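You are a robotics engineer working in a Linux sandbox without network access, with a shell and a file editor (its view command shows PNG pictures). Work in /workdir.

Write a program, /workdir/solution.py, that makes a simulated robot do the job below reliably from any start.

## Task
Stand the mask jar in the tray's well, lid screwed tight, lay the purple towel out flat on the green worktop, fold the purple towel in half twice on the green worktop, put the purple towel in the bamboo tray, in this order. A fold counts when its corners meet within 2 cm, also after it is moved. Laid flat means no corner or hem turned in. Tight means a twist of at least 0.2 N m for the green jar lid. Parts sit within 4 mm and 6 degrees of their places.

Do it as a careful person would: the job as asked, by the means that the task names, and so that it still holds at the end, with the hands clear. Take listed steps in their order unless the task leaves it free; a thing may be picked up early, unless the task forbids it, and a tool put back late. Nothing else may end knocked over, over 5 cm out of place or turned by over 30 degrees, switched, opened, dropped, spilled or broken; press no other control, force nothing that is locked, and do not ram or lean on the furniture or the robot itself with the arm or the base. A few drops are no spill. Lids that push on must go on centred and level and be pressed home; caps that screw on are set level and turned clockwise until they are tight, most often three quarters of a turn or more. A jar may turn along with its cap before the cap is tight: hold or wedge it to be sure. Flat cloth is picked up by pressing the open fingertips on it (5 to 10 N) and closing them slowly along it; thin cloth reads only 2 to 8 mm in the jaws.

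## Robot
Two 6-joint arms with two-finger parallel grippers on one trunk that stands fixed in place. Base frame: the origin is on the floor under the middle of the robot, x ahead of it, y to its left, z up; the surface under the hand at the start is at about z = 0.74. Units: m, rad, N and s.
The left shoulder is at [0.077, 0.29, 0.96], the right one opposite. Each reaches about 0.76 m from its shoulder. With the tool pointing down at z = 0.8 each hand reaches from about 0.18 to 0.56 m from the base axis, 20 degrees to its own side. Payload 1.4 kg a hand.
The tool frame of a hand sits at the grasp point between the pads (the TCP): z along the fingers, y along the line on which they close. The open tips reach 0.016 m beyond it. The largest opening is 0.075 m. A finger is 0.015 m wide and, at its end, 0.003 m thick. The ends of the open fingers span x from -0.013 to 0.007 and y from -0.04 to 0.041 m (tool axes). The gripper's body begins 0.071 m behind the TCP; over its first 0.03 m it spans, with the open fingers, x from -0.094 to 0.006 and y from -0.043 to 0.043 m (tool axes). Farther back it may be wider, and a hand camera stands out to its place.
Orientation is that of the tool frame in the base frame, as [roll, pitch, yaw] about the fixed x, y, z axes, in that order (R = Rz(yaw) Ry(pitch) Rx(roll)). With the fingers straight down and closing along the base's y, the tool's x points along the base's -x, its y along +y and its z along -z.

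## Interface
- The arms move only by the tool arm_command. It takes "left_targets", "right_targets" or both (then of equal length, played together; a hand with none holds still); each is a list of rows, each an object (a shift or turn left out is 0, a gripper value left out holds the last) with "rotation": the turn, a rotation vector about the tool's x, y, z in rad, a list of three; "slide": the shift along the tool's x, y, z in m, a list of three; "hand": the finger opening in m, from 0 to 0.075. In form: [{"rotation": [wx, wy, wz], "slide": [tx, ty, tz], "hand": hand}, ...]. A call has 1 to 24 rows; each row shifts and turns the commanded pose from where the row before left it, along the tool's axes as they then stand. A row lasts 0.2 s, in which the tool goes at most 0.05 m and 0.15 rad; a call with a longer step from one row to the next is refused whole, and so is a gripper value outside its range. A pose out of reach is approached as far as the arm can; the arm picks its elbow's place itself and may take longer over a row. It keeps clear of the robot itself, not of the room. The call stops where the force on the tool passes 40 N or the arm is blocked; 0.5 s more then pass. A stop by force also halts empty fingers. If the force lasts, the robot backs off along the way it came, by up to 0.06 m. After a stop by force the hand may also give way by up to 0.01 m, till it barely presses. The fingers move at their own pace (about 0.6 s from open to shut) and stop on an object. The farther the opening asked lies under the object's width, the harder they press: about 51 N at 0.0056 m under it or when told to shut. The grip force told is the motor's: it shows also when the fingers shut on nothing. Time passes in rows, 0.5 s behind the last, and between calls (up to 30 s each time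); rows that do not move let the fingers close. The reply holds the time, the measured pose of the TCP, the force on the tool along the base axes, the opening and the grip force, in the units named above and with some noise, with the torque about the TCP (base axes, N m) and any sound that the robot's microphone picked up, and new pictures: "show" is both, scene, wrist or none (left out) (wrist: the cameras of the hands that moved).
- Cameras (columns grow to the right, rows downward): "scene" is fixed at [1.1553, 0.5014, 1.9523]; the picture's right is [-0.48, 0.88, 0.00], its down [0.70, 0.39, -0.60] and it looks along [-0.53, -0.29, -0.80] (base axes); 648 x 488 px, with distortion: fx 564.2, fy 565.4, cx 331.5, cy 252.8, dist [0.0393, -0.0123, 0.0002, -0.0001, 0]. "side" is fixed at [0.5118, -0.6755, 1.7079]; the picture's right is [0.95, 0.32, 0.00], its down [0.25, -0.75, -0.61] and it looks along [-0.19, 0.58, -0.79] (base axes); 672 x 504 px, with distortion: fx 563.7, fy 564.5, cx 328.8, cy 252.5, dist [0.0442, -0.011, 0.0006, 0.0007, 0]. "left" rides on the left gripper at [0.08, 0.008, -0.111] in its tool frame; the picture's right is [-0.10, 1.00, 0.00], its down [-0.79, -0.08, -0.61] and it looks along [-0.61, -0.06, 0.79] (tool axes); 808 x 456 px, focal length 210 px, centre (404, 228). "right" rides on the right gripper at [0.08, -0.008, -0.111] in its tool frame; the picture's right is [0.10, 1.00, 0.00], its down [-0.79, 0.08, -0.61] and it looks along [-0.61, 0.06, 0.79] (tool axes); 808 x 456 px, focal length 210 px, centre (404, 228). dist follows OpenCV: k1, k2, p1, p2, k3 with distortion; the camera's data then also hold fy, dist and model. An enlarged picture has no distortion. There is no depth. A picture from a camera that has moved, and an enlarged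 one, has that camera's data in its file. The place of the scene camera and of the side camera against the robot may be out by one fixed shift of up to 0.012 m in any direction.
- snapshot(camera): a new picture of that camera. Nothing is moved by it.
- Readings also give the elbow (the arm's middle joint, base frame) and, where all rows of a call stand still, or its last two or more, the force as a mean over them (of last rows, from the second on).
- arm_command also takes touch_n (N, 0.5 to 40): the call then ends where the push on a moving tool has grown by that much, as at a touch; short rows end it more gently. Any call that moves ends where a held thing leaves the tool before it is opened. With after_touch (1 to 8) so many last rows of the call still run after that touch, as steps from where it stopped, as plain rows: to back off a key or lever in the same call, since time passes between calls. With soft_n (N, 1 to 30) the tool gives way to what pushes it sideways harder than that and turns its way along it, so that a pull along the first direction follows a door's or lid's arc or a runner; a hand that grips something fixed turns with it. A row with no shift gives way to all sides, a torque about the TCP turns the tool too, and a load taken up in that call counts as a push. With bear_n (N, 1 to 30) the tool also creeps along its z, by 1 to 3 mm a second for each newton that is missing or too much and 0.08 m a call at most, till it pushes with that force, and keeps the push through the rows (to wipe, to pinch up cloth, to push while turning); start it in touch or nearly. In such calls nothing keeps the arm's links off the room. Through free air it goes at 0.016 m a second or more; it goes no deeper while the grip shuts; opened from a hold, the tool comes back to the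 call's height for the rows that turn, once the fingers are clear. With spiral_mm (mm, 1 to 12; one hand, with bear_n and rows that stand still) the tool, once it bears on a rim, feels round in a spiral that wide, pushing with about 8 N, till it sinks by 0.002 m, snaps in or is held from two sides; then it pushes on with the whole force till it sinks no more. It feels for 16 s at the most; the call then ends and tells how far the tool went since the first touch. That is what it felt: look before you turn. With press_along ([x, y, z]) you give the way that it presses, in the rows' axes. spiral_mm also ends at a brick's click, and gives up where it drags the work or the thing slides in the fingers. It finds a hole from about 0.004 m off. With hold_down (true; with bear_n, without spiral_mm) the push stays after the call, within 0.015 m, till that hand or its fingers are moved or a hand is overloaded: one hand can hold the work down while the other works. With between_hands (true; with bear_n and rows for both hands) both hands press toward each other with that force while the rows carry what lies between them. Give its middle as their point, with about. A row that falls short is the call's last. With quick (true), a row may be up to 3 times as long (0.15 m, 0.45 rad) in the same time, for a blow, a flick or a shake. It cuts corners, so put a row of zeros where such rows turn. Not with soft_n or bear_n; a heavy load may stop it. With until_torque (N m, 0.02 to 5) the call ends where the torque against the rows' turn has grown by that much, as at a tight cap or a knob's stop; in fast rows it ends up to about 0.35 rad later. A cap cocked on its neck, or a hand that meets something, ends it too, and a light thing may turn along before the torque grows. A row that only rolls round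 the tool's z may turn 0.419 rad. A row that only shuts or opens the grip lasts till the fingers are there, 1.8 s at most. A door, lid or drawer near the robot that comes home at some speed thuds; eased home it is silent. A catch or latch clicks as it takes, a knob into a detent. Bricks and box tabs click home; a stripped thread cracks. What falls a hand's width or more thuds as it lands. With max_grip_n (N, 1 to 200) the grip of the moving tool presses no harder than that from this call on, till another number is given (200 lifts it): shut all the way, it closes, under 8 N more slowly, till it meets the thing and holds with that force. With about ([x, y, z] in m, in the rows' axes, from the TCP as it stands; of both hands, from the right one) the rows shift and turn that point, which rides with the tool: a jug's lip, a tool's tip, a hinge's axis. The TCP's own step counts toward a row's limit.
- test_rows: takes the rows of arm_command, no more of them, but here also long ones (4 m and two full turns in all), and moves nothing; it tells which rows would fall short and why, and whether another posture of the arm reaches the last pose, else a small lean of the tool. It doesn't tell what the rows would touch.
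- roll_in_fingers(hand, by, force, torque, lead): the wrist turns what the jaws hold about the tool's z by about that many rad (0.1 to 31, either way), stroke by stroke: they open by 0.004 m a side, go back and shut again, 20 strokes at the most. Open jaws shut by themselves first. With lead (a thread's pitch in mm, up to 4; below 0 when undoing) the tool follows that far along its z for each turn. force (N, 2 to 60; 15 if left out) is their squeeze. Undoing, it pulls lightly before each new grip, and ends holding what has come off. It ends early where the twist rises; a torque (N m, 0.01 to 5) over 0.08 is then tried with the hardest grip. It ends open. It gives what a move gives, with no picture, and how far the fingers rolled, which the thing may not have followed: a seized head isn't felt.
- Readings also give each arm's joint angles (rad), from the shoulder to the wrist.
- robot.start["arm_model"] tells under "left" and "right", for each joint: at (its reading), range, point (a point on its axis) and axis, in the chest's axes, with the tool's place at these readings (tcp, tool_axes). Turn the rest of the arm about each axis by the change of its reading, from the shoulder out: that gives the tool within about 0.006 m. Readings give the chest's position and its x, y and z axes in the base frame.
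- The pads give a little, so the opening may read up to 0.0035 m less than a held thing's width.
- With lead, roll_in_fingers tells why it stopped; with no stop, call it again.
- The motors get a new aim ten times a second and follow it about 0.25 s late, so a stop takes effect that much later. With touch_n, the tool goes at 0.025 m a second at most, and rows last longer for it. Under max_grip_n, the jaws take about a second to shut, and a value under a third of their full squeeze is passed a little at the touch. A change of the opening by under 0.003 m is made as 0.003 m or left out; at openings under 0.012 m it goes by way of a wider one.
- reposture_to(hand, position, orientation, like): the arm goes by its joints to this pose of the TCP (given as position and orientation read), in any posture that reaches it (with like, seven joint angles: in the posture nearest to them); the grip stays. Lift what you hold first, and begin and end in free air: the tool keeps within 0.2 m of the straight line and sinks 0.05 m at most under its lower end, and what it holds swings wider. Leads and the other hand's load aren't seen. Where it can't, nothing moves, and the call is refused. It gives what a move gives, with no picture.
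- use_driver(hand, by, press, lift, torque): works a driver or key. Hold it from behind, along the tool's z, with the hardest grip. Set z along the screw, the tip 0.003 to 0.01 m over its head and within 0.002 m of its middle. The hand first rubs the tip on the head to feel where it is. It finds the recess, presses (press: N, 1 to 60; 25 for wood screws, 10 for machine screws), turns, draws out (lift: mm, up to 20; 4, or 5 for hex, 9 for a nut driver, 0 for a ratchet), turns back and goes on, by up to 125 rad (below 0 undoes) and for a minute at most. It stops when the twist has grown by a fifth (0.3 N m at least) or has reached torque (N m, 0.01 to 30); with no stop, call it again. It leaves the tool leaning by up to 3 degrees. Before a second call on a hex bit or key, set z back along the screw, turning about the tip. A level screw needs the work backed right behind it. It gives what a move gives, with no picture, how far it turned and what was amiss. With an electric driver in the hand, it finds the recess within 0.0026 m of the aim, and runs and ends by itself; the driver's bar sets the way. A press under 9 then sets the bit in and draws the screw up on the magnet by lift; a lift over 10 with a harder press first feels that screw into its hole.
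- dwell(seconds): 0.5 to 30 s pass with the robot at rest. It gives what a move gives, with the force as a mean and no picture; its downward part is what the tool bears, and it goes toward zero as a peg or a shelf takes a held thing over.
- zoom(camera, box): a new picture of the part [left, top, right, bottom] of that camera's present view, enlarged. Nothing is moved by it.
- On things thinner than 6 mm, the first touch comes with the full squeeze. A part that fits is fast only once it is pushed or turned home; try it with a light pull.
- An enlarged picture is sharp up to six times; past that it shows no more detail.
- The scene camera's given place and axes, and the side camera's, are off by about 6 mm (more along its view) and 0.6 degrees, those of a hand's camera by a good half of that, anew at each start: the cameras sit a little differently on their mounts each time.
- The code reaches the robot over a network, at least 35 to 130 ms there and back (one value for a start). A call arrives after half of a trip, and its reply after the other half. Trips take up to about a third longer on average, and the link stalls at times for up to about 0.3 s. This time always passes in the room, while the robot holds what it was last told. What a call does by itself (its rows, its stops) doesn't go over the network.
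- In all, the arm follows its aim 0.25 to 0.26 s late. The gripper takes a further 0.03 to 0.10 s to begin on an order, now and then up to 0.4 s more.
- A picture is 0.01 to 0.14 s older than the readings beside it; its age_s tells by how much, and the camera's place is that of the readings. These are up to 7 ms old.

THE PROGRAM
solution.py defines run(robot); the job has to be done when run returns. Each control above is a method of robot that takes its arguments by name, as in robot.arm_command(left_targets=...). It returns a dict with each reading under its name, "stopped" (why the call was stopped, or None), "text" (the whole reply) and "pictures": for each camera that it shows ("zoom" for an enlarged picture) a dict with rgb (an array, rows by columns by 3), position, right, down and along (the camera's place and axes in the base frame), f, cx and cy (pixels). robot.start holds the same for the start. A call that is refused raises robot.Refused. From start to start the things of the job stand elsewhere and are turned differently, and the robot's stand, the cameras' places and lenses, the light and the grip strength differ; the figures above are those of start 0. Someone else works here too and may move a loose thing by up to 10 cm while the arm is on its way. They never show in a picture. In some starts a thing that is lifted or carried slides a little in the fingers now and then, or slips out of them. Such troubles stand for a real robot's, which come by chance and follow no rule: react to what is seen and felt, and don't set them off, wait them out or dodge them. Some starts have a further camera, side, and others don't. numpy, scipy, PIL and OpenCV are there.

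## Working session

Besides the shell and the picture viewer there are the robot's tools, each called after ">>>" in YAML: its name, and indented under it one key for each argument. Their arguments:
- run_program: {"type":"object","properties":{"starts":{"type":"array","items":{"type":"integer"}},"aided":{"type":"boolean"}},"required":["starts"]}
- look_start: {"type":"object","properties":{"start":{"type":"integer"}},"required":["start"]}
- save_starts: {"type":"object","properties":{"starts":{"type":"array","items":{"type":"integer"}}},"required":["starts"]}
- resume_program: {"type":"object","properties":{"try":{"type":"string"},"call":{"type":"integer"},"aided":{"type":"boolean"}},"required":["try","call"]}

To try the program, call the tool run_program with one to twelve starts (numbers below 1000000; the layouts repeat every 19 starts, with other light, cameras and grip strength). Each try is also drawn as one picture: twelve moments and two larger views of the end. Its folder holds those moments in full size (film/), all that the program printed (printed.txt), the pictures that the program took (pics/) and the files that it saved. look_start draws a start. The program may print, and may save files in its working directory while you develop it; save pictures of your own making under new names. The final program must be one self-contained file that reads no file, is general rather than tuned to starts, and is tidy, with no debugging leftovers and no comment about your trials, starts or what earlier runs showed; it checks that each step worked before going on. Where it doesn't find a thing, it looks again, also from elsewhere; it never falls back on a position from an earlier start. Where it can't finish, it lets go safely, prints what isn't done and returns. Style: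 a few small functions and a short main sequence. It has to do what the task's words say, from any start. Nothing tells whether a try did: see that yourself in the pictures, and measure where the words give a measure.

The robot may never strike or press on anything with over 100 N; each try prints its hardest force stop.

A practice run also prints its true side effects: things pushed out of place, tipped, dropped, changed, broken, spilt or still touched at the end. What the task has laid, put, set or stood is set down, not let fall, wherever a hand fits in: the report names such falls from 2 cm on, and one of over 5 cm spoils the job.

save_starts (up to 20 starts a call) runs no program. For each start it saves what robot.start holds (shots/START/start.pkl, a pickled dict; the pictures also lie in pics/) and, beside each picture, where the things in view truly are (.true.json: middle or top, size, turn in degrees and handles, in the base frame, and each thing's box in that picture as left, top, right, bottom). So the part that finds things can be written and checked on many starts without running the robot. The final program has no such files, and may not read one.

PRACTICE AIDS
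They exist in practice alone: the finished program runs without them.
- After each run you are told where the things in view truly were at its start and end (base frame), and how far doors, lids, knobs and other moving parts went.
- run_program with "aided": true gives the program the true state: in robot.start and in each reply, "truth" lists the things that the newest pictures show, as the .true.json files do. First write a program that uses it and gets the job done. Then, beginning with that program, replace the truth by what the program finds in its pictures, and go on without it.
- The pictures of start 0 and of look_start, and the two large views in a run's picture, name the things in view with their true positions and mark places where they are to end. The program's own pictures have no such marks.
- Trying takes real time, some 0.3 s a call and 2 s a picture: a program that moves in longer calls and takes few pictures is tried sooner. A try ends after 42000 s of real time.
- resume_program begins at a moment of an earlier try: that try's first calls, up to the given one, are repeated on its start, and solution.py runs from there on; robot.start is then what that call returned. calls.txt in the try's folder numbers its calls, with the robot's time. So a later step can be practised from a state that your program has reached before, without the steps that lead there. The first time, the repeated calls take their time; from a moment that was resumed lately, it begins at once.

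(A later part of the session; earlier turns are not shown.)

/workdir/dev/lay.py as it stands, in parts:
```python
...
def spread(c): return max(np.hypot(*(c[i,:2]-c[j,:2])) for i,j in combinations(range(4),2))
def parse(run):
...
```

>>> run_program:
  starts: [212,213,214,215,216,217,218,219,220,221,222,223]
  aided: true

```text
start 212: the program ran to its end; ended at 1191 s after 603 calls; force stops 0; side effects: none; picture: runs/120_start212/film.png
truly, at the start (base frame, m): mask jar middle [0.559, 0.282, 0.764], turned 117.0 degrees; green jar lid middle [0.297, 0.427, 0.747], turned 39.0 degrees; purple towel middle [0.525, 0.118, 0.764], its own corners [[0.438, 0.046, 0.743], [0.606, 0.015, 0.743], [0.593, 0.191, 0.762], [0.436, 0.079, 0.773]], 26% lying open; green worktop top [0.535, 0.038, 0.74], turned -90.0 degrees; tray top [0.401, -0.298, 0.745], turned -90.0 degrees; compact lid middle [0.405, 0.62, 0.814], turned to -0.0 degrees (shut 0.0, open 115.0); blush compact middle [0.405, 0.62, 0.805], turned -90.0 degrees; tester wipe middle [0.504, 0.567, 0.804], its own corners [[0.473, 0.6, 0.803], [0.475, 0.54, 0.803], [0.535, 0.534, 0.803], [0.533, 0.594, 0.803]], 100% lying open; stray mascara middle [0.495, 0.68, 0.86], turned 0.0 degrees; tester brush middle [0.438, 0.737, 0.808], turned 86.0 degrees; bamboo tray middle [0.437, -0.298, 0.753], turned -90.0 degrees; tester brush middle [0.438, 0.777, 0.808], turned 86.0 degrees
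truly, at the end (base frame, m): mask jar middle [0.569, -0.298, 0.769], turned -59.0 degrees; green jar lid middle [0.569, -0.298, 0.791], turned 49.0 degrees; purple towel middle [0.379, -0.275, 0.757], its own corners [[0.273, -0.211, 0.759], [0.284, -0.208, 0.769], [0.28, -0.212, 0.748], [0.275, -0.211, 0.753]], 27% lying open; green worktop top [0.535, 0.038, 0.74], turned -90.0 degrees; tray top [0.4, -0.298, 0.745], turned -90.0 degrees; pink scent flask middle [0.375, -0.583, 0.774], turned -85.0 degrees; compact lid middle [0.405, 0.62, 0.814], turned to -0.0 degrees (shut 0.0, open 115.0); blush compact middle [0.405, 0.62, 0.805], turned -90.0 degrees; bamboo tray middle [0.437, -0.298, 0.753], turned -90.0 degrees; tester wipe middle [0.504, 0.567, 0.804], its own corners [[0.473, 0.6, 0.803], [0.475, 0.54, 0.803], [0.535, 0.534, 0.803], [0.533, 0.594, 0.803]], 100% lying open; purple scent flask middle [0.391, -0.653, 0.774], turned -87.0 degrees; atomiser pump middle [0.525, -0.603, 0.782], turned -90.0 degrees; stray mascara middle [0.495, 0.68, 0.86], turned 0.0 degrees; teal scent flask middle [0.383, -0.722, 0.774], turned -97.0 degrees; atomiser pump middle [0.525, -0.653, 0.782], turned -90.0 degrees; pump holder middle [0.525, -0.653, 0.769], turned -90.0 degrees
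truly, parts that move: compact lid turns from 0 (shut) to 115 (open) degrees: -0 at the start, -0 to -0 on the way, -0 at the end
Trying again: the fingers missed the towel
Trying again: the fingers missed the towel

start 213: the program ran to its end; ended at 1303 s after 740 calls; force stops 0; side effects: none; picture: runs/120_start213/film.png
truly, at the start (base frame, m): mask jar middle [0.332, 0.252, 0.764], turned -62.0 degrees; green jar lid middle [0.66, 0.279, 0.747], turned 65.0 degrees; purple towel middle [0.562, 0.068, 0.763], its own corners [[0.467, 0.021, 0.743], [0.619, -0.05, 0.743], [0.712, 0.092, 0.749], [0.469, 0.046, 0.769]], 28% lying open; green worktop top [0.535, -0.012, 0.74], turned -90.0 degrees; tray top [0.401, -0.348, 0.745], turned -90.0 degrees; compact lid middle [0.405, 0.57, 0.814], turned to -0.0 degrees (shut 0.0, open 115.0); blush compact middle [0.405, 0.57, 0.805], turned -90.0 degrees; tester wipe middle [0.504, 0.517, 0.804], its own corners [[0.473, 0.55, 0.803], [0.475, 0.49, 0.803], [0.535, 0.484, 0.803], [0.533, 0.544, 0.803]], 100% lying open; stray mascara middle [0.495, 0.63, 0.86], turned 0.0 degrees; bamboo tray middle [0.437, -0.348, 0.753], turned -90.0 degrees; tester brush middle [0.438, 0.687, 0.808], turned 86.0 degrees; tester brush middle [0.438, 0.727, 0.808], turned 86.0 degrees; glass cloth middle [0.638, 0.588, 0.803], its own corners [[0.559, 0.66, 0.804], [0.567, 0.512, 0.803], [0.714, 0.517, 0.803], [0.706, 0.665, 0.803]], 100% lying open
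truly, at the end (base frame, m): mask jar middle [0.569, -0.348, 0.769], turned 76.0 degrees; green jar lid middle [0.569, -0.348, 0.792], turned 69.0 degrees; purple towel middle [0.376, -0.324, 0.757], its own corners [[0.273, -0.26, 0.759], [0.282, -0.258, 0.772], [0.279, -0.261, 0.748], [0.274, -0.26, 0.753]], 26% lying open; green worktop top [0.535, -0.012, 0.74], turned -90.0 degrees; tray top [0.4, -0.347, 0.745], turned -90.0 degrees; compact lid middle [0.405, 0.57, 0.814], turned to -0.0 degrees (shut 0.0, open 115.0); blush compact middle [0.405, 0.57, 0.805], turned -90.0 degrees; bamboo tray middle [0.437, -0.347, 0.753], turned -90.0 degrees; tester wipe middle [0.504, 0.517, 0.804], its own corners [[0.473, 0.55, 0.803], [0.475, 0.49, 0.803], [0.535, 0.484, 0.803], [0.533, 0.544, 0.803]], 100% lying open; pink scent flask middle [0.375, -0.633, 0.774], turned -85.0 degrees; stray mascara middle [0.495, 0.63, 0.86], turned 0.0 degrees; tester brush middle [0.438, 0.687, 0.808], turned 86.0 degrees; purple scent flask middle [0.391, -0.703, 0.774], turned -87.0 degrees; atomiser pump middle [0.525, -0.653, 0.782], turned -90.0 degrees; tester brush middle [0.438, 0.727, 0.808], turned 86.0 degrees; atomiser pump middle [0.525, -0.703, 0.782], turned -90.0 degrees
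truly, parts that move: compact lid turns from 0 (shut) to 115 (open) degrees: -0 at the start, -0 to -0 on the way, -0 at the end
The corners don't meet closely enough: the towel is folded anew.
The corners don't meet closely enough: the towel is folded anew.
Trying again: the towel was not found

start 214: the program ran to its end; ended at 1128 s after 664 calls; force stops 0; side effects: none; picture: runs/120_start214/film.png
truly, at the start (base frame, m): mask jar middle [0.366, 0.229, 0.764], turned 138.0 degrees; green jar lid middle [0.389, 0.393, 0.747], turned 128.0 degrees; purple towel middle [0.415, 0.008, 0.766], its own corners [[0.326, -0.039, 0.743], [0.478, -0.104, 0.743], [0.521, 0.068, 0.743], [0.326, -0.022, 0.785]], 24% lying open; green worktop top [0.435, -0.012, 0.74], turned -90.0 degrees; tray top [0.301, -0.348, 0.745], turned -90.0 degrees; bamboo tray middle [0.337, -0.348, 0.753], turned -90.0 degrees; tester wipe middle [0.404, 0.517, 0.804], its own corners [[0.373, 0.55, 0.803], [0.375, 0.49, 0.803], [0.435, 0.484, 0.803], [0.433, 0.544, 0.803]], 100% lying open; compact lid middle [0.305, 0.57, 0.814], turned to -0.0 degrees (shut 0.0, open 115.0)
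truly, at the end (base frame, m): mask jar middle [0.47, -0.349, 0.769], turned 30.0 degrees; green jar lid middle [0.47, -0.349, 0.791], turned 130.0 degrees; purple towel middle [0.278, -0.325, 0.757], its own corners [[0.173, -0.261, 0.759], [0.182, -0.26, 0.765], [0.179, -0.26, 0.748], [0.173, -0.262, 0.753]], 26% lying open; green worktop top [0.435, -0.012, 0.74], turned -90.0 degrees; tray top [0.301, -0.348, 0.745], turned -90.0 degrees; compact lid middle [0.305, 0.57, 0.814], turned to -0.0 degrees (shut 0.0, open 115.0); blush compact middle [0.305, 0.57, 0.805], turned -90.0 degrees; tester wipe middle [0.404, 0.517, 0.804], its own corners [[0.373, 0.55, 0.803], [0.375, 0.49, 0.803], [0.435, 0.484, 0.803], [0.433, 0.544, 0.803]], 100% lying open; bamboo tray middle [0.337, -0.348, 0.753], turned -90.0 degrees; stray mascara middle [0.395, 0.63, 0.86], turned 0.0 degrees; pink scent flask middle [0.275, -0.633, 0.774], turned -85.0 degrees; tester brush middle [0.338, 0.687, 0.808], turned 86.0 degrees; atomiser pump middle [0.425, -0.653, 0.782], turned -90.0 degrees; purple scent flask middle [0.291, -0.703, 0.774], turned -87.0 degrees; glass cloth middle [0.538, 0.588, 0.803], its own corners [[0.459, 0.66, 0.804], [0.467, 0.512, 0.803], [0.614, 0.517, 0.803], [0.606, 0.665, 0.803]], 100% lying open; tester brush middle [0.338, 0.727, 0.808], turned 86.0 degrees
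truly, parts that move: compact lid turns from 0 (shut) to 115 (open) degrees: -0 at the start, -0 to -0 on the way, -0 at the end
The corners don't meet closely enough: the towel is folded anew.

start 215: the program ran to its end; ended at 1862 s after 1059 calls; force stops 0; side effects: none; picture: runs/120_start215/film.png
truly, at the start (base frame, m): mask jar middle [0.444, 0.321, 0.764], turned 47.0 degrees; green jar lid middle [0.365, 0.188, 0.747], turned 69.0 degrees; purple towel middle [0.416, 0.055, 0.765], its own corners [[0.322, 0.017, 0.743], [0.462, -0.07, 0.743], [0.534, 0.103, 0.743], [0.313, 0.085, 0.762]], 26% lying open; green worktop top [0.435, -0.012, 0.74], turned -90.0 degrees; tray top [0.301, -0.348, 0.745], turned -90.0 degrees; bamboo tray middle [0.337, -0.348, 0.753], turned -90.0 degrees; tester wipe middle [0.404, 0.517, 0.804], its own corners [[0.373, 0.55, 0.803], [0.375, 0.49, 0.803], [0.435, 0.484, 0.803], [0.433, 0.544, 0.803]], 100% lying open
truly, at the end (base frame, m): mask jar middle [0.47, -0.348, 0.769], turned -52.0 degrees; green jar lid middle [0.47, -0.348, 0.79], turned 105.0 degrees; purple towel middle [0.285, -0.325, 0.758], its own corners [[0.174, -0.262, 0.756], [0.189, -0.257, 0.772], [0.191, -0.26, 0.748], [0.182, -0.267, 0.749]], 26% lying open; green worktop top [0.435, -0.012, 0.74], turned -90.0 degrees; tray top [0.3, -0.347, 0.745], turned -90.0 degrees; compact lid middle [0.305, 0.57, 0.814], turned to -0.0 degrees (shut 0.0, open 115.0); tester wipe middle [0.404, 0.517, 0.804], its own corners [[0.373, 0.55, 0.803], [0.375, 0.49, 0.803], [0.435, 0.484, 0.803], [0.433, 0.544, 0.803]], 100% lying open; blush compact middle [0.305, 0.57, 0.805], turned -90.0 degrees; bamboo tray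 middle [0.337, -0.347, 0.753], turned -90.0 degrees; stray mascara middle [0.395, 0.63, 0.86], turned 0.0 degrees; pink scent flask middle [0.275, -0.633, 0.774], turned -85.0 degrees; atomiser pump middle [0.425, -0.653, 0.782], turned -90.0 degrees; tester brush middle [0.338, 0.687, 0.808], turned 86.0 degrees; glass cloth middle [0.538, 0.588, 0.803], its own corners [[0.459, 0.66, 0.804], [0.467, 0.512, 0.803], [0.614, 0.517, 0.803], [0.606, 0.665, 0.803]], 100% lying open; purple scent flask middle [0.291, -0.703, 0.774], turned -87.0 degrees; tester brush middle [0.338, 0.727, 0.808], turned 86.0 degrees
truly, parts that move: compact lid turns from 0 (shut) to 115 (open) degrees: -0 at the start, -0 to -0 on the way, -0 at the end
The corners don't meet closely enough: the towel is folded anew.
Trying again: the fingers missed the towel
Trying again: a hand was stopped on its way
The corners don't meet closely enough: the towel is folded anew.
Trying again: the fingers missed the towel
The corners don't meet closely enough: the towel is folded anew.

start 216: the program ran to its end; ended at 812 s after 489 calls; force stops 0; side effects: none; picture: runs/120_start216/film.png
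truly, at the start (base frame, m): mask jar middle [0.315, 0.23, 0.764], turned 95.0 degrees; green jar lid middle [0.519, 0.296, 0.747], turned -33.0 degrees; purple towel middle [0.552, 0.049, 0.764], its own corners [[0.462, 0.003, 0.743], [0.617, -0.064, 0.743], [0.69, 0.079, 0.754], [0.458, 0.025, 0.762]], 26% lying open; green worktop top [0.535, -0.012, 0.74], turned -90.0 degrees; tray top [0.401, -0.348, 0.745], turned -90.0 degrees; bamboo tray middle [0.437, -0.348, 0.753], turned -90.0 degrees
truly, at the end (base frame, m): mask jar middle [0.571, -0.348, 0.769], turned -42.0 degrees; green jar lid middle [0.571, -0.348, 0.791], turned -65.0 degrees; purple towel middle [0.376, -0.324, 0.757], its own corners [[0.284, -0.26, 0.765], [0.274, -0.26, 0.758], [0.274, -0.263, 0.753], [0.276, -0.261, 0.748]], 26% lying open; green worktop top [0.535, -0.012, 0.74], turned -90.0 degrees; tray top [0.401, -0.348, 0.745], turned -90.0 degrees; compact lid middle [0.405, 0.57, 0.814], turned to -0.0 degrees (shut 0.0, open 115.0); blush compact middle [0.405, 0.57, 0.805], turned -90.0 degrees; bamboo tray middle [0.438, -0.348, 0.753], turned -90.0 degrees; tester wipe middle [0.504, 0.517, 0.804], its own corners [[0.473, 0.55, 0.803], [0.475, 0.49, 0.803], [0.535, 0.484, 0.803], [0.533, 0.544, 0.803]], 100% lying open; pink scent flask middle [0.375, -0.633, 0.774], turned -85.0 degrees; stray mascara middle [0.495, 0.63, 0.86], turned 0.0 degrees; tester brush middle [0.438, 0.687, 0.808], turned 86.0 degrees; purple scent flask middle [0.391, -0.703, 0.774], turned -87.0 degrees; atomiser pump middle [0.525, -0.653, 0.782], turned -90.0 degrees; tester brush middle [0.438, 0.727, 0.808], turned 86.0 degrees; atomiser pump middle [0.525, -0.703, 0.782], turned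 -90.0 degrees
truly, parts that move: compact lid turns from 0 (shut) to 115 (open) degrees: -0 at the start, -0 to -0 on the way, -0 at the end
The corners don't meet closely enough: the towel is folded anew.

start 217: the program ran to its end; ended at 1203 s after 649 calls; force stops 0; side effects: none; picture: runs/120_start217/film.png
truly, at the start (base frame, m): mask jar middle [0.354, 0.429, 0.764], turned 153.0 degrees; green jar lid middle [0.437, 0.304, 0.747], turned 157.0 degrees; purple towel middle [0.411, 0.114, 0.766], its own corners [[0.325, 0.094, 0.743], [0.444, -0.008, 0.743], [0.517, 0.142, 0.748], [0.324, 0.095, 0.792]], 24% lying open; green worktop top [0.485, 0.038, 0.74], turned -90.0 degrees; tray top [0.351, -0.298, 0.745], turned -90.0 degrees; bamboo tray middle [0.387, -0.298, 0.753], turned -90.0 degrees; tester wipe middle [0.454, 0.567, 0.804], its own corners [[0.423, 0.6, 0.803], [0.425, 0.54, 0.803], [0.485, 0.534, 0.803], [0.483, 0.594, 0.803]], 100% lying open
truly, at the end (base frame, m): mask jar middle [0.521, -0.298, 0.769], turned -23.0 degrees; green jar lid middle [0.521, -0.298, 0.791], turned 162.0 degrees; purple towel middle [0.326, -0.276, 0.758], its own corners [[0.224, -0.211, 0.748], [0.223, -0.216, 0.754], [0.223, -0.214, 0.759], [0.23, -0.208, 0.772]], 26% lying open; green worktop top [0.485, 0.038, 0.74], turned -90.0 degrees; tray top [0.351, -0.297, 0.745], turned -90.0 degrees; compact lid middle [0.355, 0.62, 0.814], turned to -0.0 degrees (shut 0.0, open 115.0); pink scent flask middle [0.325, -0.583, 0.774], turned -85.0 degrees; blush compact middle [0.355, 0.62, 0.805], turned -90.0 degrees; bamboo tray middle [0.387, -0.297, 0.753], turned -90.0 degrees; tester wipe middle [0.454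, 0.567, 0.804], its own corners [[0.423, 0.6, 0.803], [0.425, 0.54, 0.803], [0.485, 0.534, 0.803], [0.483, 0.594, 0.803]], 100% lying open; purple scent flask middle [0.341, -0.653, 0.774], turned -87.0 degrees; atomiser pump middle [0.475, -0.603, 0.782], turned -90.0 degrees; stray mascara middle [0.445, 0.68, 0.86], turned 0.0 degrees; atomiser pump middle [0.475, -0.653, 0.782], turned -90.0 degrees; pump holder middle [0.475, -0.653, 0.769], turned -90.0 degrees; teal scent flask middle [0.333, -0.722, 0.774], turned -97.0 degrees
truly, parts that move: compact lid turns from 0 (shut) to 115 (open) degrees: -0 at the start, -0 to -0 on the way, -0 at the end
The corners don't meet closely enough: the towel is folded anew.
The corners don't meet closely enough: the towel is folded anew.

start 218: the program ran to its end; ended at 1050 s after 635 calls; force stops 0; side effects: none; picture: runs/120_start218/film.png
truly, at the start (base frame, m): mask jar middle [0.371, 0.307, 0.764], turned 146.0 degrees; green jar lid middle [0.294, 0.088, 0.747], turned -149.0 degrees; purple towel middle [0.428, 0.023, 0.763], its own corners [[0.337, -0.041, 0.743], [0.503, -0.078, 0.743], [0.504, 0.11, 0.756], [0.35, -0.041, 0.781]], 26% lying open; green worktop top [0.485, -0.062, 0.74], turned -90.0 degrees; tray top [0.351, -0.397, 0.745], turned -90.0 degrees; bamboo tray middle [0.387, -0.397, 0.753], turned -90.0 degrees
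truly, at the end (base frame, m): mask jar middle [0.479, -0.411, 0.769], turned -8.0 degrees; green jar lid middle [0.479, -0.411, 0.791], turned -96.0 degrees; purple towel middle [0.353, -0.495, 0.759], its own corners [[0.232, -0.504, 0.761], [0.235, -0.497, 0.766], [0.238, -0.515, 0.748], [0.235, -0.509, 0.754]], 25% lying open; green worktop top [0.485, -0.062, 0.74], turned -90.0 degrees; tray top [0.342, -0.51, 0.745], turned -54.0 degrees; compact lid middle [0.355, 0.52, 0.814], turned to -0.0 degrees (shut 0.0, open 115.0); blush compact middle [0.355, 0.52, 0.805], turned -90.0 degrees; tester wipe middle [0.454, 0.467, 0.804], its own corners [[0.423, 0.5, 0.803], [0.425, 0.44, 0.803], [0.485, 0.434, 0.803], [0.483, 0.494, 0.803]], 100% lying open; stray mascara middle [0.445, 0.58, 0.86], turned 0.0 degrees; bamboo tray middle [0.371, -0.488, 0.753], turned -54.0 degrees; tester brush middle [0.388, 0.637, 0.808], turned 86.0 degrees; tester brush middle [0.388, 0.677, 0.808], turned 86.0 degrees; pink scent flask middle [0.325, -0.683, 0.774], turned -85.0 degrees; glass cloth middle [0.588, 0.538, 0.803], its own corners [[0.509, 0.61, 0.804], [0.517, 0.462, 0.803], [0.664, 0.467, 0.803], [0.656, 0.615, 0.803]], 100% lying open; atomiser pump middle [0.475, -0.703, 0.782], turned -90.0 degrees; purple scent flask middle [0.341, -0.753, 0.774], turned -87.0 degrees
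truly, parts that move: compact lid turns from 0 (shut) to 115 (open) degrees: -0 at the start, -0 to -0 on the way, -0 at the end; shaker cup turns from 0 (shut) to 360 (open) degrees: -0 at the start, -0 to -0 on the way, -0 at the end
Trying again: a hand was stopped on its way
Trying again: the fingers missed the fallen jar
Trying again: the right hand can't reach [ 0.3 -0.5  0.9]
Trying again: the right hand can't reach [ 0.3 -0.5  0.9]
Trying again: the right hand can't reach [ 0.3 -0.5  0.9]
Trying again: the right hand can't reach [ 0.3 -0.5  0.9]
Trying again: the right hand can't reach [ 0.3 -0.5  0.9]
Trying again: the right hand can't reach [ 0.3 -0.5  0.9]
Trying again: the right hand can't reach [ 0.3 -0.5  0.9]
Trying again: the right hand can't reach [ 0.3 -0.5  0.9]
Trying again: the right hand can't reach [ 0.3 -0.5  0.9]
Trying again: the right hand can't reach [ 0.3 -0.5  0.9]
Trying again: the right hand can't reach [ 0.3 -0.5  0.9]
Trying again: the right hand can't reach [ 0.3 -0.5  0.9]
Trying again: the right hand can't reach [ 0.3 -0.5  0.9]
Trying again: the right hand can't reach [ 0.3 -0.5  0.9]
Trying again: the right hand can't reach [ 0.3 -0.5  0.9]
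Trying again: the right hand can't reach [ 0.3 -0.5  0.9]
Trying again: the right hand can't reach [ 0.3 -0.5  0.9]
Trying again: the right hand can't reach [ 0.3 -0.5  0.9]
Trying again: the right hand can't reach [ 0.3 -0.5  0.9]
Trying again: the right hand can't reach [ 0.3 -0.5  0.9]
Trying again: the right hand can't reach [ 0.3 -0.5  0.9]
Trying again: the right hand can't reach [ 0.3 -0.5  0.9]
Trying again: the right hand can't reach [ 0.3 -0.5  0.9]
Trying again: the right hand can't reach [ 0.3 -0.5  0.9]
Trying again: the right hand can't reach [ 0.3 -0.5  0.9]
Trying again: the right hand can't reach [ 0.3 -0.5  0.9]
Trying again: the right hand can't reach [ 0.3 -0.5  0.9]
Trying again: the right hand can't reach [ 0.3 -0.5  0.9]
Trying again: the right hand can't reach [ 0.3 -0.5  0.9]
Trying again: the right hand can't reach [ 0.3 -0.5  0.9]
Trying again: the right hand can't reach [ 0.3 -0.5  0.9]

start 219: the program ran to its end; ended at 1290 s after 732 calls; force stops 0; side effects: none; picture: runs/120_start219/film.png
truly, at the start (base frame, m): mask jar middle [0.444, 0.243, 0.764], turned 123.0 degrees; green jar lid middle [0.353, 0.292, 0.747], turned 148.0 degrees; purple towel middle [0.441, 0.039, 0.766], its own corners [[0.352, 0.016, 0.743], [0.477, -0.083, 0.743], [0.558, 0.067, 0.755], [0.346, 0.032, 0.777]], 25% lying open; green worktop top [0.535, -0.012, 0.74], turned -90.0 degrees; tray top [0.401, -0.348, 0.745], turned -90.0 degrees; compact lid middle [0.405, 0.57, 0.814], turned to -0.0 degrees (shut 0.0, open 115.0); blush compact middle [0.405, 0.57, 0.805], turned -90.0 degrees; stray mascara middle [0.495, 0.63, 0.86], turned 0.0 degrees; tester wipe middle [0.504, 0.517, 0.804], its own corners [[0.473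, 0.55, 0.803], [0.475, 0.49, 0.803], [0.535, 0.484, 0.803], [0.533, 0.544, 0.803]], 100% lying open; bamboo tray middle [0.437, -0.348, 0.753], turned -90.0 degrees; tester brush middle [0.438, 0.687, 0.808], turned 86.0 degrees; tester brush middle [0.438, 0.727, 0.808], turned 86.0 degrees
truly, at the end (base frame, m): mask jar middle [0.57, -0.348, 0.769], turned -102.0 degrees; green jar lid middle [0.57, -0.348, 0.792], turned 149.0 degrees; purple towel middle [0.379, -0.325, 0.757], its own corners [[0.284, -0.261, 0.748], [0.278, -0.261, 0.759], [0.273, -0.264, 0.763], [0.284, -0.259, 0.773]], 26% lying open; green worktop top [0.535, -0.012, 0.74], turned -90.0 degrees; tray top [0.401, -0.348, 0.745], turned -90.0 degrees; compact lid middle [0.405, 0.57, 0.814], turned to -0.0 degrees (shut 0.0, open 115.0); blush compact middle [0.405, 0.57, 0.805], turned -90.0 degrees; bamboo tray middle [0.438, -0.348, 0.753], turned -90.0 degrees; tester wipe middle [0.504, 0.517, 0.804], its own corners [[0.473, 0.55, 0.803], [0.475, 0.49, 0.803], [0.535, 0.484, 0.803], [0.533, 0.544, 0.803]], 100% lying open; pink scent flask middle [0.375, -0.633, 0.774], turned -85.0 degrees; stray mascara middle [0.495, 0.63, 0.86], turned 0.0 degrees; tester brush middle [0.438, 0.687, 0.808], turned 86.0 degrees; purple scent flask middle [0.391, -0.703, 0.774], turned -87.0 degrees; atomiser pump middle [0.525, -0.653, 0.782], turned -90.0 degrees; tester brush middle [0.438, 0.727, 0.808], turned 86.0 degrees; atomiser pump middle [0.525, -0.703, 0.782], turned -90.0 degrees
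truly, parts that move: compact lid turns from 0 (shut) to 115 (open) degrees: -0 at the start, -0 to -0 on the way, -0 at the end
Trying again: the lid isn't where it was seen
The corners don't meet closely enough: the towel is folded anew.

start 220: the program ran to its end; ended at 859 s after 500 calls; force stops 0; side effects: none; picture: runs/120_start220/film.png
truly, at the start (base frame, m): mask jar middle [0.498, 0.17, 0.764], turned 72.0 degrees; green jar lid middle [0.252, 0.165, 0.747], turned -137.0 degrees; purple towel middle [0.394, 0.081, 0.764], its own corners [[0.312, 0.024, 0.743], [0.472, -0.017, 0.743], [0.531, 0.095, 0.743], [0.301, 0.04, 0.759]], 26% lying open; green worktop top [0.435, -0.062, 0.74], turned -90.0 degrees; tray top [0.301, -0.397, 0.745], turned -90.0 degrees; compact lid middle [0.305, 0.52, 0.814], turned to -0.0 degrees (shut 0.0, open 115.0); blush compact middle [0.305, 0.52, 0.805], turned -90.0 degrees; stray mascara middle [0.395, 0.58, 0.86], turned 0.0 degrees; tester wipe middle [0.404, 0.467, 0.804], its own corners [[0.373, 0.5, 0.803], [0.375, 0.44, 0.803], [0.435, 0.434, 0.803], [0.433, 0.494, 0.803]], 100% lying open; tester brush middle [0.338, 0.637, 0.808], turned 86.0 degrees; tester brush middle [0.338, 0.677, 0.808], turned 86.0 degrees; bamboo tray middle [0.337, -0.397, 0.753], turned -90.0 degrees; glass cloth middle [0.538, 0.538, 0.803], its own corners [[0.459, 0.61, 0.804], [0.467, 0.462, 0.803], [0.614, 0.467, 0.803], [0.606, 0.615, 0.803]], 100% lying open
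truly, at the end (base frame, m): mask jar middle [0.47, -0.398, 0.769], turned -84.0 degrees; green jar lid middle [0.47, -0.398, 0.791], turned -99.0 degrees; purple towel middle [0.278, -0.375, 0.757], its own corners [[0.176, -0.314, 0.749], [0.174, -0.312, 0.754], [0.173, -0.314, 0.76], [0.183, -0.31, 0.773]], 27% lying open; green worktop top [0.435, -0.062, 0.74], turned -90.0 degrees; tray top [0.301, -0.398, 0.745], turned -90.0 degrees; compact lid middle [0.305, 0.52, 0.814], turned to -0.0 degrees (shut 0.0, open 115.0); blush compact middle [0.305, 0.52, 0.805], turned -90.0 degrees; tester wipe middle [0.404, 0.467, 0.804], its own corners [[0.373, 0.5, 0.803], [0.375, 0.44, 0.803], [0.435, 0.434, 0.803], [0.433, 0.494, 0.803]], 100% lying open; stray mascara middle [0.395, 0.58, 0.86], turned 0.0 degrees; bamboo tray middle [0.337, -0.398, 0.753], turned -90.0 degrees; tester brush middle [0.338, 0.637, 0.808], turned 86.0 degrees; tester brush middle [0.338, 0.677, 0.808], turned 86.0 degrees; glass cloth middle [0.538, 0.538, 0.803], its own corners [[0.459, 0.61, 0.804], [0.467, 0.462, 0.803], [0.614, 0.467, 0.803], [0.606, 0.615, 0.803]], 100% lying open; pink scent flask middle [0.275, -0.683, 0.774], turned -85.0 degrees; atomiser pump middle [0.425, -0.703, 0.782], turned -90.0 degrees; purple scent flask middle [0.291, -0.753, 0.774], turned -87.0 degrees
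truly, parts that move: compact lid turns from 0 (shut) to 115 (open) degrees: -0 at the start, -0 to -0 on the way, -0 at the end
Trying again: a hand was stopped on its way
Trying again: the fingers missed the towel
Trying again: a hand was stopped over the towel
Trying again: the towel was lost on the way

start 221: the program ran to its end; ended at 1162 s after 679 calls; force stops 0; side effects: none; picture: runs/120_start221/film.png
truly, at the start (base frame, m): mask jar middle [0.484, 0.354, 0.764], turned 58.0 degrees; green jar lid middle [0.19, 0.397, 0.747], turned -4.0 degrees; purple towel middle [0.372, 0.141, 0.764], its own corners [[0.296, 0.06, 0.743], [0.467, 0.053, 0.743], [0.499, 0.21, 0.747], [0.288, 0.091, 0.762]], 26% lying open; green worktop top [0.435, 0.038, 0.74], turned -90.0 degrees; tray top [0.301, -0.298, 0.745], turned -90.0 degrees; compact lid middle [0.305, 0.62, 0.814], turned to -0.0 degrees (shut 0.0, open 115.0); blush compact middle [0.305, 0.62, 0.805], turned -90.0 degrees; tester wipe middle [0.404, 0.567, 0.804], its own corners [[0.373, 0.6, 0.803], [0.375, 0.54, 0.803], [0.435, 0.534, 0.803], [0.433, 0.594, 0.803]], 100% lying open; stray mascara middle [0.395, 0.68, 0.86], turned 0.0 degrees; tester brush middle [0.338, 0.737, 0.808], turned 86.0 degrees; bamboo tray middle [0.337, -0.298, 0.753], turned -90.0 degrees; tester brush middle [0.338, 0.777, 0.808], turned 86.0 degrees; glass cloth middle [0.538, 0.638, 0.803], its own corners [[0.459, 0.71, 0.804], [0.467, 0.562, 0.803], [0.614, 0.567, 0.803], [0.606, 0.715, 0.803]], 100% lying open
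truly, at the end (base frame, m): mask jar middle [0.471, -0.298, 0.769], turned -80.0 degrees; green jar lid middle [0.471, -0.298, 0.791], turned -19.0 degrees; purple towel middle [0.276, -0.274, 0.758], its own corners [[0.173, -0.212, 0.759], [0.176, -0.211, 0.768], [0.182, -0.21, 0.748], [0.174, -0.21, 0.753]], 26% lying open; green worktop top [0.435, 0.038, 0.74], turned -90.0 degrees; tray top [0.301, -0.298, 0.745], turned -90.0 degrees; tester wipe middle [0.404, 0.567, 0.804], its own corners [[0.373, 0.6, 0.803], [0.375, 0.54, 0.803], [0.435, 0.534, 0.803], [0.433, 0.594, 0.803]], 100% lying open; compact lid middle [0.305, 0.62, 0.814], turned to -0.0 degrees (shut 0.0, open 115.0); bamboo tray middle [0.337, -0.298, 0.753], turned -90.0 degrees; blush compact middle [0.305, 0.62, 0.805], turned -90.0 degrees; pink scent flask middle [0.275, -0.583, 0.774], turned -85.0 degrees; atomiser pump middle [0.425, -0.603, 0.782], turned -90.0 degrees; stray mascara middle [0.395, 0.68, 0.86], turned 0.0 degrees; purple scent flask middle [0.291, -0.653, 0.774], turned -87.0 degrees; atomiser pump middle [0.425, -0.653, 0.782], turned -90.0 degrees; pump holder middle [0.425, -0.653, 0.769], turned -90.0 degrees; tester brush middle [0.338, 0.737, 0.808], turned 86.0 degrees
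truly, parts that move: compact lid turns from 0 (shut) to 115 (open) degrees: -0 at the start, -0 to -0 on the way, -0 at the end
The corners don't meet closely enough: the towel is folded anew.
The corners don't meet closely enough: the towel is folded anew.

start 222: the program ran to its end; ended at 1601 s after 939 calls; force stops 0; side effects: none; picture: runs/120_start222/film.png
truly, at the start (base frame, m): mask jar middle [0.328, 0.376, 0.764], turned -78.0 degrees; green jar lid middle [0.495, 0.354, 0.747], turned 57.0 degrees; purple towel middle [0.368, 0.01, 0.766], its own corners [[0.296, -0.061, 0.743], [0.461, -0.083, 0.743], [0.45, 0.109, 0.743], [0.284, -0.035, 0.769]], 26% lying open; green worktop top [0.435, -0.012, 0.74], turned -90.0 degrees; tray top [0.301, -0.348, 0.745], turned -90.0 degrees; compact lid middle [0.305, 0.57, 0.814], turned to -0.0 degrees (shut 0.0, open 115.0); blush compact middle [0.305, 0.57, 0.805], turned -90.0 degrees; stray mascara middle [0.395, 0.63, 0.86], turned 0.0 degrees; tester wipe middle [0.404, 0.517, 0.804], its own corners [[0.373, 0.55, 0.803], [0.375, 0.49, 0.803], [0.435, 0.484, 0.803], [0.433, 0.544, 0.803]], 100% lying open; tester brush middle [0.338, 0.687, 0.808], turned 86.0 degrees; tester brush middle [0.338, 0.727, 0.808], turned 86.0 degrees; bamboo tray middle [0.337, -0.348, 0.753], turned -90.0 degrees; glass cloth middle [0.538, 0.588, 0.803], its own corners [[0.459, 0.66, 0.804], [0.467, 0.512, 0.803], [0.614, 0.517, 0.803], [0.606, 0.665, 0.803]], 100% lying open
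truly, at the end (base frame, m): mask jar middle [0.471, -0.348, 0.769], turned 111.0 degrees; green jar lid middle [0.471, -0.348, 0.79], turned -10.0 degrees; purple towel middle [0.281, -0.323, 0.757], its own corners [[0.188, -0.26, 0.748], [0.18, -0.26, 0.754], [0.173, -0.261, 0.759], [0.185, -0.255, 0.77]], 26% lying open; green worktop top [0.435, -0.012, 0.74], turned -90.0 degrees; tray top [0.301, -0.348, 0.745], turned -90.0 degrees; compact lid middle [0.305, 0.57, 0.814], turned to -0.0 degrees (shut 0.0, open 115.0); tester wipe middle [0.404, 0.517, 0.804], its own corners [[0.373, 0.55, 0.803], [0.375, 0.49, 0.803], [0.435, 0.484, 0.803], [0.433, 0.544, 0.803]], 100% lying open; blush compact middle [0.305, 0.57, 0.805], turned -90.0 degrees; bamboo tray middle [0.337, -0.348, 0.753], turned -90.0 degrees; stray mascara middle [0.395, 0.63, 0.86], turned 0.0 degrees; pink scent flask middle [0.275, -0.633, 0.774], turned -85.0 degrees; tester brush middle [0.338, 0.687, 0.808], turned 86.0 degrees; atomiser pump middle [0.425, -0.653, 0.782], turned -90.0 degrees; glass cloth middle [0.538, 0.588, 0.803], its own corners [[0.459, 0.66, 0.804], [0.467, 0.512, 0.803], [0.614, 0.517, 0.803], [0.606, 0.665, 0.803]], 100% lying open; purple scent flask middle [0.291, -0.703, 0.774], turned -87.0 degrees; tester brush middle [0.338, 0.727, 0.808], turned 86.0 degrees
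truly, parts that move: compact lid turns from 0 (shut) to 115 (open) degrees: -0 at the start, -0 to -0 on the way, -0 at the end; shaker cup turns from 0 (shut) to 360 (open) degrees: -0 at the start, -0 to -0 on the way, -0 at the end
Trying again: the closed jar slipped out of the fingers
Trying again: a hand was stopped on its way
The corners don't meet closely enough: the towel is folded anew.
Trying again: a hand was stopped over the towel
The corners don't meet closely enough: the towel is folded anew.
Trying again: the fingers missed the towel

start 223: the program ran to its end; ended at 1449 s after 779 calls; force stops 0; side effects: none; picture: runs/120_start223/film.png
truly, at the start (base frame, m): mask jar middle [0.506, 0.336, 0.764], turned 11.0 degrees; green jar lid middle [0.432, 0.227, 0.747], turned -24.0 degrees; purple towel middle [0.466, 0.062, 0.762], its own corners [[0.374, 0.005, 0.743], [0.54, -0.039, 0.743], [0.602, 0.11, 0.743], [0.375, 0.006, 0.769]], 27% lying open; green worktop top [0.535, -0.012, 0.74], turned -90.0 degrees; tray top [0.401, -0.348, 0.745], turned -90.0 degrees; bamboo tray middle [0.437, -0.348, 0.753], turned -90.0 degrees
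truly, at the end (base frame, m): mask jar middle [0.571, -0.347, 0.769], turned 175.0 degrees; green jar lid middle [0.571, -0.347, 0.791], turned -4.0 degrees; purple towel middle [0.376, -0.324, 0.758], its own corners [[0.278, -0.272, 0.748], [0.273, -0.265, 0.752], [0.274, -0.26, 0.756], [0.285, -0.26, 0.764]], 26% lying open; green worktop top [0.535, -0.012, 0.74], turned -90.0 degrees; tray top [0.401, -0.347, 0.745], turned -90.0 degrees; compact lid middle [0.405, 0.57, 0.814], turned to -0.0 degrees (shut 0.0, open 115.0); blush compact middle [0.405, 0.57, 0.805], turned -90.0 degrees; bamboo tray middle [0.438, -0.347, 0.753], turned -90.0 degrees; tester wipe middle [0.504, 0.517, 0.804], its own corners [[0.473, 0.55, 0.803], [0.475, 0.49, 0.803], [0.535, 0.484, 0.803], [0.533, 0.544, 0.803]], 100% lying open; pink scent flask middle [0.375, -0.633, 0.774], turned -85.0 degrees; stray mascara middle [0.495, 0.63, 0.86], turned 0.0 degrees; tester brush middle [0.438, 0.687, 0.808], turned 86.0 degrees; purple scent flask middle [0.391, -0.703, 0.774], turned -87.0 degrees; atomiser pump middle [0.525, -0.653, 0.782], turned -90.0 degrees; tester brush middle [0.438, 0.727, 0.808], turned 86.0 degrees; atomiser pump middle [0.525, -0.703, 0.782], turned -90.0 degrees
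truly, parts that move: compact lid turns from 0 (shut) to 115 (open) degrees: -0 at the start, -0 to -0 on the way, -0 at the end
The corners don't meet closely enough: the towel is folded anew.
```

```bash
cd /workdir/dev; cat > t_.py <<'E'
from lay import *
f=lambda v:'(%3d,%3d)'%tuple(v[:2])
for c in parse(sys.argv[1]):
    if 'SQ' in c:
        print(c['d'][9:],c['n'],end=' ')
        for k in('F2','IN','SQ','SQ2'):
            if k not in c: continue
            p=c[k];d=p[1:]-p[0]
            if k=='F2': d=np.c_[-d[:,1],d[:,0]]
            print('|',*map(f,d),'%2d'%spread(p),end=' ')
        print()
E
cp t_.py lay2.py; python3 lay2.py 120; python3 lay.py 120 | sed 's/ IN=.*//' > /tmp/a; grep -h " meet " ../runs/120_start*/dev.txt >/tmp/b; cat /tmp/a; cat /tmp/b | awk '{printf "%s %.0f %.0f %.1f %s; ", $1,$3*1000,$4*1000,$5*1000,$6}'
```

```text
212 479 | ( -6,  4) ( -9,  0) ( -3, -2)  9 | ( -5,  1) (-10,  2) (  2, 10) 14 | ( -4,  1) ( -9,  1) (  3,  2) 12 | ( -5,  1) ( -7,  1) (  4,  4) 11 
213 609 | ( -6,  4) ( -8,  2) (  2, -1) 10 | ( -6,  1) ( -8,  1) (  8,  5) 16 | ( -6,  0) ( -8,  0) (  8,  3) 16 | ( -5,  1) ( -6,  1) (  3,  3)  9 
214 322 | ( -4,  7) ( -4,  9) (  7,  5) 11 | ( -6,  3) ( -8,  9) (  5, 11) 13 | ( -5,  1) ( -6,  2) ( 10,  8) 17 | ( -4,  1) ( -4,  2) (  2,  6)  7 
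214 541 | ( -4,  2) ( -4,  3) ( -3, -1)  5 | ( -4, -4) ( -5, -3) (  5,  1) 10 | ( -5, -1) ( -6,  0) (  4,  1) 10 | ( -6, -2) ( -6, -1) (  3,  0)  9 
215 320 | (  1, 15) (  5, 18) ( 13,  7) 18 | ( -1, -8) ( -2, -3) (  8,-12) 14 | ( -2, -8) ( -1, -3) ( 11,-10) 14 | ( -2, -7) ( -2, -3) (  8,-11) 13 
215 936 | ( -7, -4) (-15,  0) ( -4, -7) 15 | (-10,-13) (-19, -8) ( -3, -4) 20 | ( -9, -6) (-18, -1) ( -1,  3) 18 | ( -9, -7) (-17, -2) ( -2,  3) 17 
216 365 | ( -3, 14) ( -4, 16) (  5, 10) 16 | ( -3, -2) ( -5,  4) (  7, 11) 16 | ( -4, -2) ( -5,  2) (  8,  2) 13 | ( -2, -2) ( -2,  1) (  8,  1) 10 
217 525 | (  3,  5) (  4,  4) ( 10,  6) 11 | (  0, -5) ( -1, -3) (  6,  5) 11 | (  0, -5) ( -1, -3) (  8,  4) 12 | ( -1, -5) ( -1, -3) (  7,  3) 11 
219 183 | ( -4,  8) ( -6,  3) (  4, -1) 12 | ( -5,  0) ( -8,-12) (  4,  3) 19 | ( -4,  0) ( -8,-13) (  7,  1) 20 | ( -5, -1) ( -5,-13) (  4,  0) 15 
219 602 | ( -8,  7) (-13,  2) ( -1,  5) 13 | ( -5, -2) (-12, -6) (  2,  1) 15 | ( -5,  0) (-12, -3) (  3,  2) 15 | ( -6,  0) (-11, -3) (  0,  2) 12 
220 376 | ( -2, 12) ( -7, 10) (  4,  9) 12 | ( -2,  2) ( -8,  1) (  9, 10) 19 | ( -3,  2) ( -8,  0) (  9,  4) 17 | ( -2,  2) ( -3,  0) (  7,  4) 10 
221 555 | ( -6,  2) ( -9, -1) ( -6, -8) 10 | ( -5, -8) ( -9, -9) ( -3,-10) 12 | ( -4, -2) ( -9, -3) (  0, -2)  9 | ( -8,  0) ( -9, -2) ( -6, -1)  9 
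222 815 | ( -7,  2) (-16,  2) ( -8, -1) 16 | ( -7, -4) (-16, -5) ( -2,  1) 16 | ( -8, -1) (-16, -2) (  0,  5) 17 | ( -8,  0) (-15, -1) ( -3,  5) 15 
223 213 | ( -3,  4) ( -5, 10) (  6, 11) 12 | ( -3,  0) ( -7, 10) (  9, 19) 22 | ( -3,  0) ( -7,  9) (  9, 11) 16 | ( -3, -1) ( -2,  8) (  7, 12) 16 
223 656 | ( -4,  7) ( -6, 16) (  1, 14) 17 | ( -4,  7) ( -7, 20) (  7, 27) 27 | ( -4,  7) ( -6, 13) (  8, 13) 15 | ( -5,  7) ( -4, 12) (  7, 12) 13 
212@479 L(  3,  5) R(  7, 11) | s(  4,  6) t(  0,  9) u( -2,  3) F2=9
213@221 L( 19,  4) R(  4, 11) | s( 20,  3) t( 18,  5) u( 17, -4) F2=20 
213@374 L(  0,  7) R( 14, 19) | s(  1,  7) t(  0, 16) u(-11,  2) F2=18 
213@609 L(  5,  5) R( 11, 15) | s(  4,  6) t(  2,  8) u( -1, -2) F2=10
214@182 L( 18,  1) R(  8, 11) | s( 21,  3) t( 16,  9) u( 14,  0) F2=21 
214@322 L(  8,  4) R(  9, 10) | s(  7,  4) t(  9,  4) u(  5, -7) F2=12
214@541 L(  2,  4) R(  9, 15) | s(  2,  4) t(  3,  4) u( -1,  3) F2=5
215@188 L( 13, -1) R(  7, 12) | s( 17,  1) t( 19,  0) u( 21,-13) F2=25 
215@320 L( 15, -1) R( 10, 16) | s( 15, -1) t( 18, -5) u(  7,-13) F2=19
215@589 L( 14,  1) R(  5, 11) | s( 16,  4) t( 12, 10) u(  7, -6) F2=17 
215@767 L(  4,  2) R( 10, 14) | s(  7,  3) t( 11,  9) u( -7, -7) F2=24 
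215@936 L( -3,  6) R( 11, 20) | s( -4,  7) t(  0, 15) u( -7,  4) F2=15
216@194 L( 17, -4) R(  9, 15) | s( 17, -3) t( 18,-10) u( 16,-17) F2=23 
216@365 L( 14,  3) R(  4, 10) | s( 14,  3) t( 16,  4) u( 10, -5) F2=16
217@170 L( 10,  5) R(  6, 12) | s( 11,  5) t( 12,  3) u(  4, -4) F2=12 
217@341 L(  0,  6) R( 13, 15) | s(  0,  5) t(  7,  5) u( -1, -8) F2=15 
217@525 L(  5, -3) R(  6, 12) | s(  5, -3) t(  4, -4) u(  6,-10) F2=12
218@317 L( 15, -5) R(  8, 16) | s( 15, -4) t( 18, -2) u( 17, -6) F2=18
219@183 L(  7,  4) R(  7, 14) | s(  8,  4) t(  3,  6) u( -1, -4) F2=12
219@432 L(  5,  4) R(  9, 21) | s(  4,  4) t( 12, 12) u(  4, 16) F2=17 
219@602 L(  6, 10) R(  0,  8) | s(  7,  8) t(  2, 13) u(  5,  1) F2=13
220@376 L(  9,  1) R(  5, 11) | s( 12,  2) t( 10,  7) u(  9, -4) F2=12
221@283 L( 21,  2) R( 12, 12) | s( 23,  2) t( 22,  1) u( 15, -5) F2=23 
221@421 L( 13, -9) R(  8, 18) | s(  9, -7) t( 17, -8) u(  1,-19) F2=19 
221@555 L(  2,  5) R( 13, 10) | s(  2,  6) t( -1,  9) u( -8,  6) F2=10
222@372 L(  3,  3) R( 12, 19) | s(  2,  5) t(  0, 16) u( -5, 12) F2=16 
222@588 L( 17, -4) R( 12, 13) | s( 18, -3) t( 19, -9) u( 11,-16) F2=21 
222@815 L(  0,  5) R(  9, 14) | s(  2,  7) t(  2, 16) u( -1,  8) F2=16
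223@213 L(  4,  4) R(  9,  9) | s(  4,  3) t( 10,  5) u( 11, -6) F2=13
223@427 L(  6,  2) R(  5, 11) | s(  7,  2) t( 20, -6) u( 20,-11) F2=23 
223@656 L(  7,  3) R(  7, 14) | s(  7,  4) t( 16,  6) u( 14, -1) F2=17
565 8 8 1.2 0.75; 307 42 40 2.3 0.75; 460 36 30 4.7 0.56; 695 10 9 1.3 0.42; 268 22 16 6.7 0.75; ! 0 0 0.0 out; 408 11 10 1.8 0.56; 627 4 3 1.9 0.75; 274 18 9 6.7 0.75; 406 17 12 2.7 0.56; ! 0 0 0.0 out; ! 0 0 0.0 out; ! 0 0 0.0 out; 675 27 25 10.5 0.75; ! 0 0 0.0 out; 853 28 16 4.9 0.56; 1022 15 15 2.7 0.42; 280 23 17 2.6 0.75; 451 16 9 1.8 0.56; 256 12 9 4.7 0.75; ! 0 0 0.0 out; 427 26 16 7.2 0.56; 611 10 9 1.7 0.42; 403 16 4 3.4 0.75; ! 0 0 0.0 out; ! 0 0 0.0 out; ! 0 0 0.0 out; 269 12 9 2.3 0.75; 518 43 36 6.8 0.75; 688 13 12 4.2 0.56; ! 0 0 0.0 out; ! 0 0 0.0 out; ! 0 0 0.0 out; ! 0 0 0.0 out; 462 12 10 2.5 0.75; 369 24 23 1.6 0.75; ! 0 0 0.0 out; 507 19 17 5.6 0.56; 641 10 8 2.2 0.42; ! 0 0 0.0 out; 458 15 15 3.8 0.75; ! 0 0 0.0 out; ! 0 0 0.0 out; ! 0 0 0.0 out; 674 24 9 9.2 0.56; 901 15 15 1.1 0.42; 299 12 10 1.4 0.75; 513 22 13 1.1 0.75; 742 17 7 2.7 0.56; 
```

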